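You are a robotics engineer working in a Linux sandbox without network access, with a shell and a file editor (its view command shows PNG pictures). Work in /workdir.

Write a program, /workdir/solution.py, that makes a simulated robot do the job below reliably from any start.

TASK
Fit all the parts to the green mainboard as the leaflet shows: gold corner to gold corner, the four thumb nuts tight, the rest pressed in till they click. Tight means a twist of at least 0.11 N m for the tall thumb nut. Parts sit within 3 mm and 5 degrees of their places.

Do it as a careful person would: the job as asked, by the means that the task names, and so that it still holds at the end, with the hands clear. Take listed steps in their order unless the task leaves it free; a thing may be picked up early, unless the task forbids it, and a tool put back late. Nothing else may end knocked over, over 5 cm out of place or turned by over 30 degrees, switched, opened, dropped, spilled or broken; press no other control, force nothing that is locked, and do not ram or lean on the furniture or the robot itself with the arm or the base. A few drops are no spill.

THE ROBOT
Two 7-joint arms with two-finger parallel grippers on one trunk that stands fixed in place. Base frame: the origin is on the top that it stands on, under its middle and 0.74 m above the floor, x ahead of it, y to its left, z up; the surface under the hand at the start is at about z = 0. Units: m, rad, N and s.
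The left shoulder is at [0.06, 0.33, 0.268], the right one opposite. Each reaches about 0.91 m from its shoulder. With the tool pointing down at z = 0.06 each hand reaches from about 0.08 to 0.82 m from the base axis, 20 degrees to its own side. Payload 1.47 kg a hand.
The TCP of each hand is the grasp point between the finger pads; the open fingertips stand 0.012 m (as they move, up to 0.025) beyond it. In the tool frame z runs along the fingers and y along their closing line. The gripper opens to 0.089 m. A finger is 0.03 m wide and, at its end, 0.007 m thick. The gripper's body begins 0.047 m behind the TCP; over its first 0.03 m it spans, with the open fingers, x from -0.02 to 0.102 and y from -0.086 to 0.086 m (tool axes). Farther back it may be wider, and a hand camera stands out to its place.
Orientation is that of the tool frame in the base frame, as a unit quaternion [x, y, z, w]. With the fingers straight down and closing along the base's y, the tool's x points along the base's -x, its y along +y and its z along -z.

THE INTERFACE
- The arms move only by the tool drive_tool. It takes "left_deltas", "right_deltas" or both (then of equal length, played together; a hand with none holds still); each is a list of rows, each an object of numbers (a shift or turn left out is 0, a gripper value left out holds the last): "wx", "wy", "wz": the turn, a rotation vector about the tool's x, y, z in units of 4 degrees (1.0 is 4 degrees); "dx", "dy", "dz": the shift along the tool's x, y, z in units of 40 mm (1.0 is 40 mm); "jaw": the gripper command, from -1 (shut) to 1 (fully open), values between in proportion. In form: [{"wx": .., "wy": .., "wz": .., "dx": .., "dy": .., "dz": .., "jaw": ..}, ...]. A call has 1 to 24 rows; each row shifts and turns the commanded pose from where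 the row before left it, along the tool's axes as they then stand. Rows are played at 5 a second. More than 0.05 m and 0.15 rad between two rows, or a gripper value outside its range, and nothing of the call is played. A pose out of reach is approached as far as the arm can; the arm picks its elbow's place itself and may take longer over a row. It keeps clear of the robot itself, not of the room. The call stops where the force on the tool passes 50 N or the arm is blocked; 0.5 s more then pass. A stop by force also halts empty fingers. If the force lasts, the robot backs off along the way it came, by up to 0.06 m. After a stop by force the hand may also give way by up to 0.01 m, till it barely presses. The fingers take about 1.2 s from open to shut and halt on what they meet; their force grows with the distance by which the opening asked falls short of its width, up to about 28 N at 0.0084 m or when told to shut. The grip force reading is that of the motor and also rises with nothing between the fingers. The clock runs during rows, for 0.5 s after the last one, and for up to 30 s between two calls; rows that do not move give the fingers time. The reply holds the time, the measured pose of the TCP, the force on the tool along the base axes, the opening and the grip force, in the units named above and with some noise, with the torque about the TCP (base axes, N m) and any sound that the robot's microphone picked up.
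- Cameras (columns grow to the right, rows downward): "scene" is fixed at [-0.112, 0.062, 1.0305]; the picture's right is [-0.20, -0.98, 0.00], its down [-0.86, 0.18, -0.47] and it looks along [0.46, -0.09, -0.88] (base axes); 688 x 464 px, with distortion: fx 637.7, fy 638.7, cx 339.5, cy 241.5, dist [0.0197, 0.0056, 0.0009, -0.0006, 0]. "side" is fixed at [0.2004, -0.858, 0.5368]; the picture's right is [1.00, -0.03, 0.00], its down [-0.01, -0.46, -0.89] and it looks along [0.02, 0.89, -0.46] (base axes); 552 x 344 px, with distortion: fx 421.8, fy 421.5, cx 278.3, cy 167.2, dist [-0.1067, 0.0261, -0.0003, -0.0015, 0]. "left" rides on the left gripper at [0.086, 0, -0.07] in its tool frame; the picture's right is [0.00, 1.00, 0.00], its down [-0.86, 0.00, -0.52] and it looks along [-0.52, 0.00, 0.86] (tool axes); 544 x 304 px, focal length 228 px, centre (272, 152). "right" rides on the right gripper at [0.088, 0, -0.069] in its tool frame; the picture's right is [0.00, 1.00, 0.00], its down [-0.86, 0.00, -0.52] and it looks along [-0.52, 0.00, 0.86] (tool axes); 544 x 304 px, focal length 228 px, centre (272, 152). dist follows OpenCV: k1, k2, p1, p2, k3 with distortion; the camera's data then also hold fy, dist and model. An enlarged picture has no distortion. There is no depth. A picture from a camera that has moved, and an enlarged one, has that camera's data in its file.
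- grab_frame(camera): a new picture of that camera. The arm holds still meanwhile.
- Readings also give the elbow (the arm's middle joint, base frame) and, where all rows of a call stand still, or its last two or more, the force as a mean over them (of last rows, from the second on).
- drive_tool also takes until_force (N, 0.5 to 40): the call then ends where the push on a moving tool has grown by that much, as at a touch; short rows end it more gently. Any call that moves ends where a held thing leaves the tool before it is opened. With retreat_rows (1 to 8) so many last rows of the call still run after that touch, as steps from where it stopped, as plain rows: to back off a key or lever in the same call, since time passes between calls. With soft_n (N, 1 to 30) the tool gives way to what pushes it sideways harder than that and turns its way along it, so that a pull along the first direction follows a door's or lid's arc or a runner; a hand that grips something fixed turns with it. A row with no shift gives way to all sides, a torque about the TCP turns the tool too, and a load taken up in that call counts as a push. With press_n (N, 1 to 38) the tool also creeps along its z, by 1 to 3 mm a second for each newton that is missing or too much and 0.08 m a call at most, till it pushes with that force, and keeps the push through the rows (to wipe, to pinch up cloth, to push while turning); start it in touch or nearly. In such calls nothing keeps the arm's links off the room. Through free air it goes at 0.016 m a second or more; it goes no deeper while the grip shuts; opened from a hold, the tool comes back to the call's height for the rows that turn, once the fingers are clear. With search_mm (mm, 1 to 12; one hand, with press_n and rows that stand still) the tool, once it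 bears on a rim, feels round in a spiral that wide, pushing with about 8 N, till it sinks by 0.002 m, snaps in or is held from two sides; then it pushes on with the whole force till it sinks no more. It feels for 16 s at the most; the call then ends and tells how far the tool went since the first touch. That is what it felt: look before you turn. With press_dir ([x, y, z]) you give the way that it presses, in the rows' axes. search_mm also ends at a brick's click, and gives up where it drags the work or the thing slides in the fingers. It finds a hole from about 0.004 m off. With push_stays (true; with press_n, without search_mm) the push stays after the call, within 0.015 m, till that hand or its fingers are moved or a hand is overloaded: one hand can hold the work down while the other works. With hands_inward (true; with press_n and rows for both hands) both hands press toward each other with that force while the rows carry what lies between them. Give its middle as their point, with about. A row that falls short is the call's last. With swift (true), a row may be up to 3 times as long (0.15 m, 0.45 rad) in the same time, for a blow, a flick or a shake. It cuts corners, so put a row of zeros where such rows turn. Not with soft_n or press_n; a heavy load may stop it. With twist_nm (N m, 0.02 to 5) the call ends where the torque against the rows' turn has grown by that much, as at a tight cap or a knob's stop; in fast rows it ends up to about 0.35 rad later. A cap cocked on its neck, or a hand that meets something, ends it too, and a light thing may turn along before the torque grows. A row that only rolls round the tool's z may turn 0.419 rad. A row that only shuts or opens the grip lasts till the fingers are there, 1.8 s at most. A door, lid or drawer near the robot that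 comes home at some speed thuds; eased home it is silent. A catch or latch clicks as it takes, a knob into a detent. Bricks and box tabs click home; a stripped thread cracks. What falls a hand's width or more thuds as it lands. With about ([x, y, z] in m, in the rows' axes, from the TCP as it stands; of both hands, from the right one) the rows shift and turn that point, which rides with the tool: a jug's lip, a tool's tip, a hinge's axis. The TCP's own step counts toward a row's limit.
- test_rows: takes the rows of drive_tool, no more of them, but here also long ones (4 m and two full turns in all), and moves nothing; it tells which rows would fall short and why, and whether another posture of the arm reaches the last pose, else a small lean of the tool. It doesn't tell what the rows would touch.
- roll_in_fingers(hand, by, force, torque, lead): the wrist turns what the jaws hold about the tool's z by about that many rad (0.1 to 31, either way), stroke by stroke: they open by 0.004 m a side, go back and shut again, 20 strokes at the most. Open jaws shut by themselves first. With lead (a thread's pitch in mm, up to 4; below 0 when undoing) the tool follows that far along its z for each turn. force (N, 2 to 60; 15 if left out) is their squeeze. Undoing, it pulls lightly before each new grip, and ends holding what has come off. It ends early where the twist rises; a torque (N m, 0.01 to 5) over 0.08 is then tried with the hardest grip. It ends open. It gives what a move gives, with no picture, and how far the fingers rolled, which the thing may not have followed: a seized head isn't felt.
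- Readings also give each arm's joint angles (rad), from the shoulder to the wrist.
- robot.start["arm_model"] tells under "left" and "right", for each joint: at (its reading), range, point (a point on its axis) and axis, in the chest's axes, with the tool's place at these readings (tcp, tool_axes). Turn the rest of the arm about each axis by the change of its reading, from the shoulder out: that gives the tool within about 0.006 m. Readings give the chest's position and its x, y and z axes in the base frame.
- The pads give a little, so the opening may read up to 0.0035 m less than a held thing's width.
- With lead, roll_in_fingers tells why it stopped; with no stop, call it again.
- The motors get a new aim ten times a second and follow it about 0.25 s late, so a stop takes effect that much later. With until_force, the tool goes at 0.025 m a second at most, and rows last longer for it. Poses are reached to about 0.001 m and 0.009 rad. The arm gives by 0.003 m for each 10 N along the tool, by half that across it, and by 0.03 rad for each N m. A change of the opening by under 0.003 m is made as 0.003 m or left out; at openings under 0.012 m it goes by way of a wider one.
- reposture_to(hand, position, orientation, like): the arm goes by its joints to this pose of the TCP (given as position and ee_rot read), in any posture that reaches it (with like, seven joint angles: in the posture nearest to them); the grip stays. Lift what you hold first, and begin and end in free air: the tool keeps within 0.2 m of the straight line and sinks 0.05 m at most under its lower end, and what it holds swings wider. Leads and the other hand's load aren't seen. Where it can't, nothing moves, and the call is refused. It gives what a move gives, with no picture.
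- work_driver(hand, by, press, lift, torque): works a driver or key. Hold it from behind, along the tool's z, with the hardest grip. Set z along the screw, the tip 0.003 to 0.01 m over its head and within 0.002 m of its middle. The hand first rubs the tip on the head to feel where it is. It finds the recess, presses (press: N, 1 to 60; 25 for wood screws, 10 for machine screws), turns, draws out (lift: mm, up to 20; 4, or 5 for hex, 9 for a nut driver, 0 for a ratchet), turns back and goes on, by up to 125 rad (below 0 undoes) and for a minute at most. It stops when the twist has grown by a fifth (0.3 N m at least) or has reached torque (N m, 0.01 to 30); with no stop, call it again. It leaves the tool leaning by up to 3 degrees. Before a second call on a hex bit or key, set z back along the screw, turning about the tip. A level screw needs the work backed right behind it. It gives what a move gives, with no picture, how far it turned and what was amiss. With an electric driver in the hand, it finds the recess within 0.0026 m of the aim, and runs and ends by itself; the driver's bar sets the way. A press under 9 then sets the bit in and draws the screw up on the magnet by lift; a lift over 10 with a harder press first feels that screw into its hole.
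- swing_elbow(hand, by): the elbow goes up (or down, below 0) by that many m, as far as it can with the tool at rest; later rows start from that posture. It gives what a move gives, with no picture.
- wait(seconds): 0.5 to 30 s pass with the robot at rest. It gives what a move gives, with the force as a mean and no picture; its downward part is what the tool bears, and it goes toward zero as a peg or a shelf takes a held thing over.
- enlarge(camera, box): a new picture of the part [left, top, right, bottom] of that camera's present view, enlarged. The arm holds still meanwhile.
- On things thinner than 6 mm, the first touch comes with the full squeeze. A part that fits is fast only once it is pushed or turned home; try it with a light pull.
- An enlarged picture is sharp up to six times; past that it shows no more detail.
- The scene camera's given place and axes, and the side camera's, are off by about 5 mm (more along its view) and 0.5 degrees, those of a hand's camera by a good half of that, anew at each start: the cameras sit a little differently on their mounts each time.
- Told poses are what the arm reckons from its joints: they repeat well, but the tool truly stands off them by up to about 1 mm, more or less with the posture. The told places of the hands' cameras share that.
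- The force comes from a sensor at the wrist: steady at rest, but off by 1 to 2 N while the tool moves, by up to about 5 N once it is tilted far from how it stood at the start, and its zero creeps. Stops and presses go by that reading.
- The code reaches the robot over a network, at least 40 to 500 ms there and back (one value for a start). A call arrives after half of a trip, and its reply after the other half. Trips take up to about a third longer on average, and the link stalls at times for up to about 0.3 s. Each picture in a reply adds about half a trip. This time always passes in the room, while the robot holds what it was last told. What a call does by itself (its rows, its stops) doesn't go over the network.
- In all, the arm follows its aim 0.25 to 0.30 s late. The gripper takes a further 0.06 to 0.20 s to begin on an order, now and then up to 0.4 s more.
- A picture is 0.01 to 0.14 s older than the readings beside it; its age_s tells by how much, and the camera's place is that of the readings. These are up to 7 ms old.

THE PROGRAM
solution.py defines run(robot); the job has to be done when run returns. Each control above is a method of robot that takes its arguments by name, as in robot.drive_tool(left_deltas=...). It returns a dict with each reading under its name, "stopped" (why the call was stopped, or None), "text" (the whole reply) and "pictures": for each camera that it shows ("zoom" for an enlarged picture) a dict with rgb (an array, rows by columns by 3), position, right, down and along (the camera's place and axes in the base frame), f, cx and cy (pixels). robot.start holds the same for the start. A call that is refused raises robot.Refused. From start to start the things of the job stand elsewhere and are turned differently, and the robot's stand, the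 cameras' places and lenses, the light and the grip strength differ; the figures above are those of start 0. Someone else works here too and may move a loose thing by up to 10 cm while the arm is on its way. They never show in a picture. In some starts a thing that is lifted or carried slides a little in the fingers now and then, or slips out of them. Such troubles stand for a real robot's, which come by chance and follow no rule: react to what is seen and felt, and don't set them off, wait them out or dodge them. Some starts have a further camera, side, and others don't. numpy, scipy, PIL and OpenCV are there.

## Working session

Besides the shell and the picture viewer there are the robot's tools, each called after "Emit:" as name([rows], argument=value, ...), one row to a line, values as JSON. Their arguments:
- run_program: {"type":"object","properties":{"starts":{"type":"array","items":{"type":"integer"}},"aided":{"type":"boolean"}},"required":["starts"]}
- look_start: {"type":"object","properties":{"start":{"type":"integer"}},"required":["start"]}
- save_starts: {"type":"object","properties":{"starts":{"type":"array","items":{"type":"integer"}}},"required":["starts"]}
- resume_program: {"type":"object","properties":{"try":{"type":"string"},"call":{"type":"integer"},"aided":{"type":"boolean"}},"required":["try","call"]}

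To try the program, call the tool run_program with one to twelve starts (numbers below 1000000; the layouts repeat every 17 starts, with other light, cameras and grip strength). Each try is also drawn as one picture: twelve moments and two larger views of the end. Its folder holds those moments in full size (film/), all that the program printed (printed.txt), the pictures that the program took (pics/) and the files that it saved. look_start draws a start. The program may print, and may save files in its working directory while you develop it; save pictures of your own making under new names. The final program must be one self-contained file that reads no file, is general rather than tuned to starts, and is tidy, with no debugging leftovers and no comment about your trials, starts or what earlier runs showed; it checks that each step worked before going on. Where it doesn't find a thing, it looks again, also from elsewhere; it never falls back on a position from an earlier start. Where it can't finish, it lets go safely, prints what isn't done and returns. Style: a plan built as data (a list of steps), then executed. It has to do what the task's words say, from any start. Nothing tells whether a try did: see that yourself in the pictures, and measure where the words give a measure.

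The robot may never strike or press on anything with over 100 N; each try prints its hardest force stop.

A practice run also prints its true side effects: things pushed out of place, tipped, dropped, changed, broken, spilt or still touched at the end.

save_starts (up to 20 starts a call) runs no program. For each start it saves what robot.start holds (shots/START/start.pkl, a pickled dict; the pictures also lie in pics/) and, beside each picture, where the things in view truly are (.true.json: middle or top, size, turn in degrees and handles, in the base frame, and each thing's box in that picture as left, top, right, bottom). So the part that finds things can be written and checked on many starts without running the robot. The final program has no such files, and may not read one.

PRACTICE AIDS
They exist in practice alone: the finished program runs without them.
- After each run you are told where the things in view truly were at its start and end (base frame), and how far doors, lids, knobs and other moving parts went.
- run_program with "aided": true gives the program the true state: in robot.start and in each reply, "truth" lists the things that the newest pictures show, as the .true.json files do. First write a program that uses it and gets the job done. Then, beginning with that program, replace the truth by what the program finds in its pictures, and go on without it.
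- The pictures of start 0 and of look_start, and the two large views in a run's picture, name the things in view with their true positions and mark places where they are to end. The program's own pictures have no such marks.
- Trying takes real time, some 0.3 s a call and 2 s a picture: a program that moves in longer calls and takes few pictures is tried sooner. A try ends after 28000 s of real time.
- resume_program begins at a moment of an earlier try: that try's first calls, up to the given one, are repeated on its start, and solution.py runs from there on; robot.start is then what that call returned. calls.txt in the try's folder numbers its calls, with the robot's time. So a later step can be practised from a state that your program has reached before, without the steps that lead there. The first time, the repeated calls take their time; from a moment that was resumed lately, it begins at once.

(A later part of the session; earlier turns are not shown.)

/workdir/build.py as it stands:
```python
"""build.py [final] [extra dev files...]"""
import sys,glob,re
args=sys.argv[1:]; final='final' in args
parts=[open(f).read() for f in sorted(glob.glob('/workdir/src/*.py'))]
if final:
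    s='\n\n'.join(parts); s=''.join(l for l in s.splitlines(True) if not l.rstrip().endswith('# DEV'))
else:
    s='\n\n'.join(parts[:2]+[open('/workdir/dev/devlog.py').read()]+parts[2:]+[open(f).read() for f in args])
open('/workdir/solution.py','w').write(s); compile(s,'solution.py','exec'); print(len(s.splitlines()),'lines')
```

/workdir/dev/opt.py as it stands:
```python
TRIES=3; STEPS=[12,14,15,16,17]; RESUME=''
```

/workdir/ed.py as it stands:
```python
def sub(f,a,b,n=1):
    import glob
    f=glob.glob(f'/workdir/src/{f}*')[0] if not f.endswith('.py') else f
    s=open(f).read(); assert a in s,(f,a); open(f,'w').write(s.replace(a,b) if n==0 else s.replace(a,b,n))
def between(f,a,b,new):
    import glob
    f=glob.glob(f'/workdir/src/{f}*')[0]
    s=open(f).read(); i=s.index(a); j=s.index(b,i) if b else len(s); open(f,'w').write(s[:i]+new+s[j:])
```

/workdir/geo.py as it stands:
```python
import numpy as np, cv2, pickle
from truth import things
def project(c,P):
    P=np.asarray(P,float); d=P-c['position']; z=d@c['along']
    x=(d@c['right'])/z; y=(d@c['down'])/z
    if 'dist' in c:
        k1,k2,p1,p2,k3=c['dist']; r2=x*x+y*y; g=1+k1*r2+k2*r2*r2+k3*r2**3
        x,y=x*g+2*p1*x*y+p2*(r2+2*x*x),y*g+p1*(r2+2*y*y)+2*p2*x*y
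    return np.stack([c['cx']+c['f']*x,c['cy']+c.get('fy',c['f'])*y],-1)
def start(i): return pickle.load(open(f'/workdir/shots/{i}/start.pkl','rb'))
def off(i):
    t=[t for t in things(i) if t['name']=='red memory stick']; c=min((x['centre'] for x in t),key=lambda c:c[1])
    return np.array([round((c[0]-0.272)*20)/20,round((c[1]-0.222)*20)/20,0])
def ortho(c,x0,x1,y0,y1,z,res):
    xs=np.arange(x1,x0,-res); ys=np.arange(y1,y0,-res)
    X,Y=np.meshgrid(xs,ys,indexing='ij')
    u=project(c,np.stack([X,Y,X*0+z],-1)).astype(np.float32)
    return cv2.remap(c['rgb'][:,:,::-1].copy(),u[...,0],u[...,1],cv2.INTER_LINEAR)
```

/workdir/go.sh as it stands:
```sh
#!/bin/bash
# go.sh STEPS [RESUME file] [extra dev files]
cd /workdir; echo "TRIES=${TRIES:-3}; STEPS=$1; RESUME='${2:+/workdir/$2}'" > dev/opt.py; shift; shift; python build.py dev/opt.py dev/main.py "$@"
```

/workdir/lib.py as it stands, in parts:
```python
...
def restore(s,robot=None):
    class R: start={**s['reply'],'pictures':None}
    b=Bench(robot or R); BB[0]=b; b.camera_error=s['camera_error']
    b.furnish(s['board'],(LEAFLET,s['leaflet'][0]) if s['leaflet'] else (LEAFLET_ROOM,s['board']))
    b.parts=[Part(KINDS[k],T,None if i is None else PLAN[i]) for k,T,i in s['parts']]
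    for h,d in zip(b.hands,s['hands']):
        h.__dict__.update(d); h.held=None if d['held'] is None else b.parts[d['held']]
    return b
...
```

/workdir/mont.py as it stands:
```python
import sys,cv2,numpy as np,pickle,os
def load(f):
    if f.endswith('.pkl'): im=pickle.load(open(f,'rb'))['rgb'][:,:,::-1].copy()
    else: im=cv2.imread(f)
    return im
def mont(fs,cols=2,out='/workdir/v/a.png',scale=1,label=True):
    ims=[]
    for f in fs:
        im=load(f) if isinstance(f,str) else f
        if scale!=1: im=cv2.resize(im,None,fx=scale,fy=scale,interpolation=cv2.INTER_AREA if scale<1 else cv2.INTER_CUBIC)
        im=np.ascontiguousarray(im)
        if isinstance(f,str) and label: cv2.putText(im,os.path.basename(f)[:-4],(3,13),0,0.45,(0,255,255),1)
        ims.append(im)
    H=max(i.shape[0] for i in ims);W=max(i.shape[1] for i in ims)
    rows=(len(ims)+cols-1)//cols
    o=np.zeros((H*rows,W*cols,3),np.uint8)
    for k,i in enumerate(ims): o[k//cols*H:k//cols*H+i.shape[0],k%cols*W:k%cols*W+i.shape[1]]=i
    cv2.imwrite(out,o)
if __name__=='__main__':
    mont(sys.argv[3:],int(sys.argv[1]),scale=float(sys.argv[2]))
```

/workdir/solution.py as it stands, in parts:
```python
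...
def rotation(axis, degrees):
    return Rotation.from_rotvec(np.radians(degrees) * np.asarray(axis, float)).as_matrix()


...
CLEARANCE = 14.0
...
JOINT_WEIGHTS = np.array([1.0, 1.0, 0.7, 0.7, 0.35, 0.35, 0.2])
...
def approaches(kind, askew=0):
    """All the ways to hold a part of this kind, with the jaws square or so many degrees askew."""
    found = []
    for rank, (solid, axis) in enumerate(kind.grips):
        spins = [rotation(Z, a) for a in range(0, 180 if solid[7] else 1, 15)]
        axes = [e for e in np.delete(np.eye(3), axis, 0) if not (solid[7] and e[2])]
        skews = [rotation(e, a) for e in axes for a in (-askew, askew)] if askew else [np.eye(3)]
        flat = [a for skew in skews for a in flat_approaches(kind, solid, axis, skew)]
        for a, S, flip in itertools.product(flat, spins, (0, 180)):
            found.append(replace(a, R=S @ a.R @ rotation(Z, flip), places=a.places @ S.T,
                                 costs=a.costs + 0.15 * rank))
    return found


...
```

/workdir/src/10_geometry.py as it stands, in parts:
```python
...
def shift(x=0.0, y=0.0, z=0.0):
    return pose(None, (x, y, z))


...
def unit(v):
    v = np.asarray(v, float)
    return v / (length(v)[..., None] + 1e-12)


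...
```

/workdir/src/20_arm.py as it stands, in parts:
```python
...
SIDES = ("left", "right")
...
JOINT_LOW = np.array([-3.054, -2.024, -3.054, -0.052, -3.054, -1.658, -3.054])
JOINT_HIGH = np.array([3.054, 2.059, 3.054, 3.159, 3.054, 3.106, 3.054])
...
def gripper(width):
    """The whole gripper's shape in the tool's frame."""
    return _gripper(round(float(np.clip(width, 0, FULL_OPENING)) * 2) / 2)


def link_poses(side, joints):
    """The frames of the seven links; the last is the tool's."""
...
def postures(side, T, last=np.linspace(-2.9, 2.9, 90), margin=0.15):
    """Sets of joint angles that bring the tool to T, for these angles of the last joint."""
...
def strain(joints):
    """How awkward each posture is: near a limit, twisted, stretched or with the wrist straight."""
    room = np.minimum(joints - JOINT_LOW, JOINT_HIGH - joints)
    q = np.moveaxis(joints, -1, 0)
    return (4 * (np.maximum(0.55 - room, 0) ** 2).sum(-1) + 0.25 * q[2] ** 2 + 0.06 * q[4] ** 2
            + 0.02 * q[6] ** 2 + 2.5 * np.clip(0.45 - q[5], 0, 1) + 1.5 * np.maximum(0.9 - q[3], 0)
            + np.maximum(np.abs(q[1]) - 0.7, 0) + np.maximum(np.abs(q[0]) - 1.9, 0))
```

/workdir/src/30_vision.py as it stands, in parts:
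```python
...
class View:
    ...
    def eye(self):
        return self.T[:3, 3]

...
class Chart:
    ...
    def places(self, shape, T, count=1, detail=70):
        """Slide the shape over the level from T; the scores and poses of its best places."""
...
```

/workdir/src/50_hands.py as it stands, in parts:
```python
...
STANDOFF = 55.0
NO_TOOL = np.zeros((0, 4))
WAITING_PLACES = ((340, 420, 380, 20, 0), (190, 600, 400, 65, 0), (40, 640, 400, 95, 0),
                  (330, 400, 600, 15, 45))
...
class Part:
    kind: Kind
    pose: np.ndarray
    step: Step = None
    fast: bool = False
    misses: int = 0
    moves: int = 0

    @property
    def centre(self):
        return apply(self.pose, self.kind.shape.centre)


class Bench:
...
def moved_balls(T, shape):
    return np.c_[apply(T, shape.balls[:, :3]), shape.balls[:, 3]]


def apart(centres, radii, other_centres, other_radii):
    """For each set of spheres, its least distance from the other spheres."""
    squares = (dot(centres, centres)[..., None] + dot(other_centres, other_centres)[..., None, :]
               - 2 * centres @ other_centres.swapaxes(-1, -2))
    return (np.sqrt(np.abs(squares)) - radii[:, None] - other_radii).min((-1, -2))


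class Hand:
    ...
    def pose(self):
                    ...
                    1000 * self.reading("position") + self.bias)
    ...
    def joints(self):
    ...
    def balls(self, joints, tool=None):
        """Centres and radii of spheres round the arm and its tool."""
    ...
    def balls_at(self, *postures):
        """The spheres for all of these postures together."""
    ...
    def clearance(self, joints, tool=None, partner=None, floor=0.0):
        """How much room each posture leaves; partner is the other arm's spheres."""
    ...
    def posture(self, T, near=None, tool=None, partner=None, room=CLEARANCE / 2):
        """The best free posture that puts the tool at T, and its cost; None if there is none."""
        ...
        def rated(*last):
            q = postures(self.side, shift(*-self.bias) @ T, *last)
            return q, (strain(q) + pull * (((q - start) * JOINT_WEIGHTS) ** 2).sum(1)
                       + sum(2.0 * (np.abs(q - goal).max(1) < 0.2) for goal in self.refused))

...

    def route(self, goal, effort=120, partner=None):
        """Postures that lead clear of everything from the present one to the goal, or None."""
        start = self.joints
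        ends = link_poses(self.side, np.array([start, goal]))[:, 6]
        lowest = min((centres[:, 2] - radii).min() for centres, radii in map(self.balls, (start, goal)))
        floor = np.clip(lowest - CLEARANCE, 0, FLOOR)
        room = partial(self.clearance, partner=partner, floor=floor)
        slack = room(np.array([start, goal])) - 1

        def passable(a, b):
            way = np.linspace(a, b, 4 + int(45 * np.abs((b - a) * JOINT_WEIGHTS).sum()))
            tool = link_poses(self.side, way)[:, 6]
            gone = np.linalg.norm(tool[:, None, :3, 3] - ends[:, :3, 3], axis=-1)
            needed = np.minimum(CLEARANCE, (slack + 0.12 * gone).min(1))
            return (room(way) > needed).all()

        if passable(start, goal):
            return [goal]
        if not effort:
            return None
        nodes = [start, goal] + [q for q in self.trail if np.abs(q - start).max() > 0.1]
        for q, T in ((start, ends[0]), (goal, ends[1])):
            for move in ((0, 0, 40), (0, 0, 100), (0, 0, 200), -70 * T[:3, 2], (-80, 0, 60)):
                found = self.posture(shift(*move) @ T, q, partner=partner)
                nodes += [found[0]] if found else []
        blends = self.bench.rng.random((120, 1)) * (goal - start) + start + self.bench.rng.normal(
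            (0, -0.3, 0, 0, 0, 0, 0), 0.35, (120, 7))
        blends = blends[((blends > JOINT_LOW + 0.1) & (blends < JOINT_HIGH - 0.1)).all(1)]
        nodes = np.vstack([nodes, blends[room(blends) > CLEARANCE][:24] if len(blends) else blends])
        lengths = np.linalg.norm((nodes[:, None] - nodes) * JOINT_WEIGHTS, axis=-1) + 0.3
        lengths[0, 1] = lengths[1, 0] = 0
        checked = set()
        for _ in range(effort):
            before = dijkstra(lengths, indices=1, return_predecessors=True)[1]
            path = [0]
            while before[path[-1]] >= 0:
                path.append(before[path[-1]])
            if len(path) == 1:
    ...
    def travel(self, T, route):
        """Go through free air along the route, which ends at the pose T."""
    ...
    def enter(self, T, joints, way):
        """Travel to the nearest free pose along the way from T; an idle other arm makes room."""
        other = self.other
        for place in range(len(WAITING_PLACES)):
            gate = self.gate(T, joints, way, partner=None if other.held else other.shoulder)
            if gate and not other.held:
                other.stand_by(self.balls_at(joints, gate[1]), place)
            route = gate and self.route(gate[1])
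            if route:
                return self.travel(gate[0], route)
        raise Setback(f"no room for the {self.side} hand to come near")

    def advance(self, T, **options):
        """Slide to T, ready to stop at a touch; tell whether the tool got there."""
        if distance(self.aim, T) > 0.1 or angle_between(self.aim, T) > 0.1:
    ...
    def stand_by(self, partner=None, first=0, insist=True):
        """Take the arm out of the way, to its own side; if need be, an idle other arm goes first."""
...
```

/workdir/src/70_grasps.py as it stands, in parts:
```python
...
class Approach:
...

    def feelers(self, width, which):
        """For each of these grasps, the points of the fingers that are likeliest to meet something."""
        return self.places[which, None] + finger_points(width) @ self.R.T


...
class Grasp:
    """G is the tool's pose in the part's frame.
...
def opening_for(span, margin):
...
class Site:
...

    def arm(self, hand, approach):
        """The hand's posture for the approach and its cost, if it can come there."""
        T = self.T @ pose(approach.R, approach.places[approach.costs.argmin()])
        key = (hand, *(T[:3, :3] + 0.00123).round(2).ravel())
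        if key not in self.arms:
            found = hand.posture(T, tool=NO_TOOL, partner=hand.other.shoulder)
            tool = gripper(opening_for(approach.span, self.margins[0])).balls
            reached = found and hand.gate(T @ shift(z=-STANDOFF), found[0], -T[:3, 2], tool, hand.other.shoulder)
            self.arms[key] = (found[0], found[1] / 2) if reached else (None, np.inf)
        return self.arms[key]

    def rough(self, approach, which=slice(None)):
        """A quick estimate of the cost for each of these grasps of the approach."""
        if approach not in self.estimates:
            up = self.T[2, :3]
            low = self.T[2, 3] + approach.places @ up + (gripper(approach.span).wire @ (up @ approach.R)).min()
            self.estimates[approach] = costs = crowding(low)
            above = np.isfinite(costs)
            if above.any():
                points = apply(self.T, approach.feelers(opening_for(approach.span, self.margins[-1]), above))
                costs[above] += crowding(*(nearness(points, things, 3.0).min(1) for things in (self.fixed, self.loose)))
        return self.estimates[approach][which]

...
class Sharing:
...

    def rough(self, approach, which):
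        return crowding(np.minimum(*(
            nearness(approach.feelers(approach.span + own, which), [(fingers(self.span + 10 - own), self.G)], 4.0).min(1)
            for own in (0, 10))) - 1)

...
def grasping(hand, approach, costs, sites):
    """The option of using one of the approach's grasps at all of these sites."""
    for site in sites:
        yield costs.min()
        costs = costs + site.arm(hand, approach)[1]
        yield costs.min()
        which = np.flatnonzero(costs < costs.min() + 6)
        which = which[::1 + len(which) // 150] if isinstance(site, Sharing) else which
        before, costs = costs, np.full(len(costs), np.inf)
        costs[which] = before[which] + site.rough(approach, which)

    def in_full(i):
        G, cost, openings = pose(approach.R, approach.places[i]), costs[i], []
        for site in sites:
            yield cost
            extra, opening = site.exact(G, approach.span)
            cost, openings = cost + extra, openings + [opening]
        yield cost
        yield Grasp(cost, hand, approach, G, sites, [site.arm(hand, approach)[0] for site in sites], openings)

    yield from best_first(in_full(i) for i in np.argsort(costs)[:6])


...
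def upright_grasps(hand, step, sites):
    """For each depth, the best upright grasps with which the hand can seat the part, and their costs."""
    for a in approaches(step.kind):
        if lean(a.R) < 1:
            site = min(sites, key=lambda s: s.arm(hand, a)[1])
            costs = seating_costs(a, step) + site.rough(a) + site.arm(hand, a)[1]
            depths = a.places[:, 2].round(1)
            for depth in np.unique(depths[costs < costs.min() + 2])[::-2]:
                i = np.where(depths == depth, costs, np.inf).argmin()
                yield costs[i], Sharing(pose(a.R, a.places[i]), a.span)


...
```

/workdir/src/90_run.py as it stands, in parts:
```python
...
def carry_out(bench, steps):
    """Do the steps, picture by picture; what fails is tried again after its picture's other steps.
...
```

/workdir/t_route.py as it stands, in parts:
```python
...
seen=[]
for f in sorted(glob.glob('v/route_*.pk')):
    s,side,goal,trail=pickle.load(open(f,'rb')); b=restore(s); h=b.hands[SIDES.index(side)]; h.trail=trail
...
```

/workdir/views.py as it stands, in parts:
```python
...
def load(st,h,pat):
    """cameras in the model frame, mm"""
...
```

```bash
cd /workdir && cat > /tmp/e.py <<'EOF'
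from ed import *
between('50','''        nodes = [start, goal] + [q for q in self.trail''','''        lengths = np.linalg.norm((nodes[:, None]''','''        nodes = np.vstack([start, goal, *self.waypoints(start, goal, partner)])
        nodes = np.vstack([nodes[:2], nodes[2:][room(nodes[2:]) > CLEARANCE][:50]])
''')
sub('50','''    def route(self, goal, effort=120, partner=None):''','''    def waypoints(self, start, goal, partner):
        """Postures by which a route might lead, the likeliest first."""
        yield from (q for q in self.trail if np.abs(q - start).max() > 0.1)
        for q in (start, goal):
            T = shift(*self.bias) @ link_poses(self.side, q)[6]
            for move in (40 * Z, 100 * Z, 200 * Z, -70 * T[:3, 2], 60 * Z - 80 * X, 40 * Z + 80 * X):
                found = self.posture(shift(*move) @ T, q, partner=partner)
                if found:
                    yield found[0]
            for share in (0.4, 1.0):
                yield np.r_[q[:4] + share * (WAITING_POSTURE[self.side][:4] - q[:4]), q[4:]]
        rng = self.bench.rng
        blends = start + np.clip(rng.uniform(-0.3, 1.3, (120, 1)), 0, 1) * (goal - start)
        yield from np.clip(blends + rng.normal(0, 0.35, (120, 7)) - 0.2 * np.eye(7)[1],
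                           JOINT_LOW + 0.15, JOINT_HIGH - 0.15)

    def route(self, goal, effort=250, partner=None):''')
EOF
python /tmp/e.py; python t_route.py
```

```text
right [ 1.71 -0.41  0.26  2.98 -0.43  1.08 -0.38] [ 0.56  0.61  0.36  1.6   0.25  1.6  -2.55] [2, 2, 3, 3, 3] 1.0s
right [ 0.1  -0.9  -0.05  2.85  0.15  1.45  0.62] [ 0.87  0.58  1.23  2.74  2.33 -1.15  0.62] [3, None, None, None, None] 1.7s
right [ 1.42 -0.86  0.01  2.83 -0.17  1.44 -0.55] [ 0.81  0.67  1.3   2.76  2.28 -1.22 -2.44] [None, 3, None, None, None] 2.1s
right [ 1.46 -0.88 -0.01  2.84 -0.19  1.45 -0.55] [ 0.81  0.67  1.3   2.76  2.28 -1.22 -2.44] [None, 3, None, None, None] 1.8s
```

```bash
cd /workdir && cat > /tmp/e.py <<'EOF'
from ed import *
between('50','''            for move in (40 * Z, 100 * Z''','''            for share in (0.4''','''            for way in (Z, -T[:3, 2], unit(Z - X), unit(Z + 2 * X)):
                found = [q]
                for far in (40, 100, 170, 240):
                    found = found and self.posture(shift(*far * way) @ T, found[0], partner=partner)
                    yield from found[:1] if found else ()
''')
sub('50','> CLEARANCE][:50]','> CLEARANCE][:60]')
EOF
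python /tmp/e.py; python t_route.py
```

```text
right [ 1.71 -0.41  0.26  2.98 -0.43  1.08 -0.38] [ 0.56  0.61  0.36  1.6   0.25  1.6  -2.55] [2, 2, 3, 3, 3] 1.9s
right [ 0.1  -0.9  -0.05  2.85  0.15  1.45  0.62] [ 0.87  0.58  1.23  2.74  2.33 -1.15  0.62] [3, None, None, None, None] 2.1s
right [ 1.42 -0.86  0.01  2.83 -0.17  1.44 -0.55] [ 0.81  0.67  1.3   2.76  2.28 -1.22 -2.44] [None, 3, None, None, None] 2.5s
right [ 1.46 -0.88 -0.01  2.84 -0.19  1.45 -0.55] [ 0.81  0.67  1.3   2.76  2.28 -1.22 -2.44] [None, 3, None, None, None] 2.1s
```

```bash
cd /workdir && cat > /tmp/d.py <<'EOF'
exec(open('lib.py').read())
f=sorted(glob.glob('v/route_*.pk'))
for f in f:
    s,side,goal,trail=pickle.load(open(f,'rb'))
    if goal[5]<0: break
b=restore(s); h=b.hands[SIDES.index(side)]; h.trail=trail
T=link_poses(side,goal)[6]; print(T[:3,3],T[:3,2],strain(goal))
for way in (Z,-T[:3,2],unit(Z-X),unit(Z+2*X),X):
    q=goal
    for far in (20,40,70,100,170,240):
        Q=postures(side,shift(*far*way)@T,np.linspace(-2.9,2.9,400)); c=(((Q-q)*JOINT_WEIGHTS)**2).sum(1)
        if not len(Q): break
        q=Q[c.argmin()]; print(way.round(1),far,q.round(2),c.min().round(2),strain(q).round(1),h.clearance(q[None]).round())
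EOF
python /tmp/d.py
```

```text
[ 112.34 -208.76   77.15] [ 0.51 -0.35 -0.78] 3.2908517115094433
[0. 0. 1.] 20 [ 0.78  0.5   1.32  2.73  2.41 -1.16  0.52] 0.02 3.4 [1.]
[0. 0. 1.] 40 [ 0.66  0.42  1.43  2.72  2.49 -1.19  0.41] 0.03 3.5 [-5.]
[0. 0. 1.] 70 [ 0.43  0.45  1.69  2.71  2.52 -1.3   0.39] 0.09 3.8 [-13.]
[0. 0. 1.] 100 [ 0.28  0.53  1.88  2.7   2.54 -1.43  0.4 ] 0.05 4.2 [-29.]
[0. 0. 1.] 170 [-0.59  0.32  2.61  2.57  2.71 -1.5  -0.05] 1.08 5.5 [-25.]
[0. 0. 1.] 240 [-0.26  1.07  2.62  2.45 -0.44  2.36 -2.9 ] 4.05 3.0 [-19.]
[-0.5  0.4  0.8] 20 [ 0.84  0.56  1.29  2.7   2.39 -1.19  0.57] 0.0 3.3 [-2.]
[-0.5  0.4  0.8] 40 [ 0.83  0.53  1.34  2.66  2.45 -1.23  0.53] 0.0 3.4 [-12.]
[-0.5  0.4  0.8] 70 [ 0.81  0.51  1.41  2.59  2.51 -1.3   0.49] 0.01 3.5 [-25.]
[-0.5  0.4  0.8] 100 [ 0.8   0.51  1.46  2.52  2.56 -1.38  0.46] 0.01 3.7 [-37.]
[-0.5  0.4  0.8] 170 [ 0.88  0.39  1.43  2.32  2.69 -1.5   0.31] 0.05 4.2 [-70.]
[-0.5  0.4  0.8] 240 [ 1.14 -0.61  0.86  2.33  0.01  1.76  2.59] 3.63 0.4 [-36.]
[-0.7  0.   0.7] 20 [ 0.86  0.56  1.3   2.72  2.4  -1.18  0.6 ] 0.0 3.3 [7.]
[-0.7  0.   0.7] 40 [ 0.86  0.54  1.37  2.69  2.47 -1.21  0.59] 0.0 3.4 [6.]
[-0.7  0.   0.7] 70 [ 0.86  0.52  1.45  2.64  2.56 -1.26  0.57] 0.01 3.5 [-5.]
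[-0.7  0.   0.7] 100 [ 0.87  0.51  1.52  2.59  2.64 -1.32  0.57] 0.01 3.8 [-22.]
[-0.7  0.   0.7] 170 [ 0.95  0.5   1.61  2.44  2.77 -1.46  0.6 ] 0.03 4.4 [-36.]
[-0.7  0.   0.7] 240 [ 0.5   0.9   2.2   2.41 -0.35  1.99 -2.35] 3.54 1.5 [-16.]
[0.9 0.  0.4] 20 [ 0.77  0.49  1.25  2.76  2.35 -1.13  0.5 ] 0.02 3.3 [1.]
[0.9 0.  0.4] 40 [ 0.68  0.39  1.26  2.76  2.37 -1.1   0.37] 0.02 3.3 [-7.]
[0.9 0.  0.4] 70 [ 0.55  0.22  1.25  2.76  2.41 -1.04  0.14] 0.05 3.3 [-18.]
[0.9 0.  0.4] 100 [ 0.47  0.07  1.18  2.73  2.44 -0.98 -0.09] 0.04 3.3 [5.]
[0.9 0.  0.4] 170 [ 0.41 -0.08  0.92  2.65  2.42 -0.94 -0.46] 0.07 3.1 [28.]
[0.9 0.  0.4] 240 [ 0.34 -0.08  0.74  2.51  2.35 -0.94 -0.69] 0.03 3.0 [28.]
[1. 0. 0.] 20 [ 0.81  0.53  1.21  2.76  2.31 -1.12  0.55] 0.01 3.3 [3.]
[1. 0. 0.] 40 [ 0.75  0.47  1.18  2.78  2.28 -1.09  0.47] 0.01 3.3 [-1.]
[1. 0. 0.] 70 [ 0.66  0.41  1.12  2.79  2.22 -1.05  0.37] 0.01 3.2 [-7.]
[1. 0. 0.] 100 [ 0.61  0.35  1.04  2.79  2.16 -1.01  0.27] 0.01 3.2 [1.]
[1. 0. 0.] 170 [ 0.53  0.3   0.82  2.74  2.   -0.94  0.08] 0.04 3.0 [28.]
[1. 0. 0.] 240 [ 0.44  0.33  0.66  2.62  1.86 -0.92 -0.08] 0.03 2.8 [24.]
```

```bash
cd /workdir && cat > /tmp/e.py <<'EOF'
from ed import *
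between('70','''    def arm(self, hand, approach):
        """The hand's posture for''','''    def rough(self, approach, which=slice(None)):''','''    def reach(self, hand, G, opening):
        """The hand's posture for the grasp G and its cost, if it can come there."""
        T, partner = self.T @ G, hand.other.shoulder
        found = hand.posture(T, tool=NO_TOOL, partner=partner)
        if found and hand.gate(T @ shift(z=-STANDOFF), found[0], -T[:3, 2], gripper(opening).balls, partner):
            return found[0], found[1] / 2
        return None, np.inf

    def arm(self, hand, approach):
        """About what the hand's posture costs for any of the approach's grasps."""
        key = (hand, *(self.T[:3, :3] @ approach.R + 0.00123).round(2).ravel())
        if key not in self.arms:
            self.arms[key] = self.reach(hand, approach.likeliest, opening_for(approach.span, self.margins[0]))[1]
        return self.arms[key]

''')
sub('70','''    def feelers(self''','''    @property
    def likeliest(self):
        return pose(self.R, self.places[self.costs.argmin()])

    def feelers(self''')
between('70','''    def arm(self, hand, approach):
        """The cost of the two grippers''','''    def rough(self, approach, which):''','''    def reach(self, hand, G, opening):
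        return None, 0.0

    def arm(self, hand, approach):
        """The cost of the two grippers' bodies being close."""
        body = gripper(20).balls[:, 2] < -60
        own, other = (moved_balls(T, gripper(20))[body] for T in (approach.likeliest, self.G))
        room = apart(own[:, :3], own[:, 3], other[:, :3], other[:, 3])
        return max(30 - room, 0) / 20 if room > 0 else np.inf

''')
sub('70','costs = costs + site.arm(hand, approach)[1]','costs = costs + site.arm(hand, approach)')
sub('70','''        yield Grasp(cost, hand, approach, G, sites, [site.arm(hand, approach)[0] for site in sites], openings)''',
'''        joints, efforts = zip(*(site.reach(hand, G, opening) for site, opening in zip(sites, openings)))
        if sum(efforts) < np.inf:
            yield Grasp(cost, hand, approach, G, sites, joints, openings)''')
sub('70','s.arm(hand, a)[1])','s.arm(hand, a))')
sub('70','site.rough(a) + site.arm(hand, a)[1]','site.rough(a) + site.arm(hand, a)')
sub('50','sum(2.0 * (np.abs(q - goal).max(1) < 0.2) for goal in self.refused)','sum(3.0 * (np.abs(q - goal).max(1) < 0.3) for goal in self.refused)')
sub('50','''        for place in range(len(WAITING_PLACES)):
            gate = self.gate(T, joints, way, partner=None if other.held else other.shoulder)
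            if gate and not other.held:
                other.stand_by(self.balls_at(joints, gate[1]), place)
            route = gate and self.route(gate[1])
            if route:
                return self.travel(gate[0], route)
''','''        gate = self.gate(T, joints, way, partner=None if other.held else other.shoulder)
        for place in (0, 1, 3) if gate else ():
            if not other.held:
                with suppress(Setback):
                    other.stand_by(self.balls_at(joints, gate[1]), place)
            route = self.route(gate[1])
            if route and self.clearance(joints[None], NO_TOOL)[0] > 0:
                return self.travel(gate[0], route)
        self.refused.append(joints)
''')
EOF
python /tmp/e.py; sed -n '/    def enter/,/    def advance/p' src/50_hands.py; grep -n "\.enter(" src/*
```

```text
    def enter(self, T, joints, way):
        """Travel to the nearest free pose along the way from T; an idle other arm makes room."""
        other = self.other
        gate = self.gate(T, joints, way, partner=None if other.held else other.shoulder)
        for place in (0, 1, 3) if gate else ():
            if not other.held:
                with suppress(Setback):
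                    other.stand_by(self.balls_at(joints, gate[1]), place)
            route = self.route(gate[1])
            if route and self.clearance(joints[None], NO_TOOL)[0] > 0:
                return self.travel(gate[0], route)
        self.refused.append(joints)
        raise Setback(f"no room for the {self.side} hand to come near")

    def advance(self, T, **options):
src/80_handling.py:53:    hand.enter(hover, grasp.joints[0], -hover[:3, 2])
src/80_handling.py:127:    giver.enter(place.M @ inverse(giver.hold), place.giver, Z)
src/80_handling.py:129:    taker.enter(hover, place.taker, -hover[:3, 2])
src/80_handling.py:177:    hand.enter(shift(z=30) @ best.T, best.joints, Z)
src/85_fitting.py:78:    hand.enter(over(depth + 15), grasp.joints[0], Z)
src/85_fitting.py:141:    hand.enter(shift(z=depth + 15) @ T, grasp.joints[0], Z)
```

```bash
cd /workdir && cat > /tmp/e.py <<'EOF'
from ed import *
sub('50','''            route = self.route(gate[1])
            if route and self.clearance(joints[None], NO_TOOL)[0] > 0:
''','''            route = self.clearance(joints[None], NO_TOOL)[0] > 0 and self.route(gate[1])
            if route:
''')
sub('50','''        if passable(start, goal):
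            return [goal]
''','''        if slack[1] < 0:
            return None
        if passable(start, goal):
            return [goal]
''')
EOF
python /tmp/e.py; time python t_dry2.py 'runs/014*' | grep -e FAILED -e "no room" -e "no free" -e " sim [0-9]* calls" -e Error -e "cannot" -e "no place" | cut -c1-330
```

```text
3 sim 1930 calls 722
6 sim 1921 calls 709
8 sim 1824 calls 636
10 sim 1735 calls 603
11 sim 1948 calls 699
12 sim 1815 calls 652
13 sim 1909 calls 704
16 sim 1857 calls 677
real	4m54.077s
user	9m31.496s
sys	0m3.348s
```

```bash
cd /workdir && for d in runs/019_* runs/011_*; do echo $d $(ls -l --time-style=+%H:%M:%S $d/*.pkl | awk '{print $6}' | sort | sed -n '1p;$p'); done; head -3 runs/019_start0/log.txt | cut -c1-80
```

```text
runs/019_start0 16:03:12 16:24:30
runs/019_start10 16:03:11 16:22:59
runs/019_start11 16:03:11 16:29:46
runs/019_start12 16:02:35 16:20:07
runs/019_start13 16:02:33 16:20:18
runs/019_start3 16:03:10 16:19:46
runs/019_start6 16:02:37 16:19:36
runs/019_start8 16:02:35 16:27:31
runs/011_start17 12:32:20 12:34:17
runs/011_start18 12:31:25 12:33:42
runs/011_start19 12:32:27 12:34:29
runs/011_start20 12:31:23 12:33:46
runs/011_start21 12:33:20 12:35:09
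runs/011_start22 12:32:20 12:34:35
runs/011_start23 12:32:26 12:34:42
runs/011_start24 12:31:25 12:33:30
runs/011_start25 12:31:17 12:33:24
[2|1]    . l [457.   72.9 400. ] e [-0.4  0.4  0. ] 0.0 F [ 0.   0.  -0.3] w88.7
[4|1]    . r [ 462.4 -383.7  399.9] e [-0.8  0.3 -0.1] 0.2 F [ 0.1 -0.1 -0.1] w8
[8|1]    . l [340.  420.3 380.3] e [0.  0.3 0.3] 0.1 F [0.1 0.  0.2] w88.7 q [-0
```

```bash
cd /workdir && cat > /tmp/e.py <<'EOF'
from ed import *
sub('70','''        for a, S, flip in itertools.product(flat, spins, (0, 180)):
            found.append(replace(a, R=S @ a.R @ rotation(Z, flip), places=a.places @ S.T,
                                 costs=a.costs + 0.15 * rank))''','''        for a, S in itertools.product(flat, spins):
            spun = replace(a, places=(a.places @ S.T).astype(np.float32), costs=a.costs + 0.15 * rank)
            found += [replace(spun, R=S @ a.R @ rotation(Z, flip)) for flip in (0, 180)]''')
EOF
python /tmp/e.py; python /tmp/d.py; TRIES=4 ./go.sh 'range(18)'
tail -3 solution.py; python -c "import ast;ast.parse(open('solution.py').read())"
```

```text
import (94, 49, 93)
leaflet (128, 55, 128)
scan (240, 55, 240)
appr (260, 55, 260)
askew (271, 55, 271)
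plan (304, 55, 304)
2657 lines
        print('failed',bad,'clock',b.reply['clock'],'cpu',round(time.process_time()),'MB',resource.getrusage(0).ru_maxrss//1024)
    except Exception:
        say(traceback.format_exc()); print(traceback.format_exc()[-600:])
```

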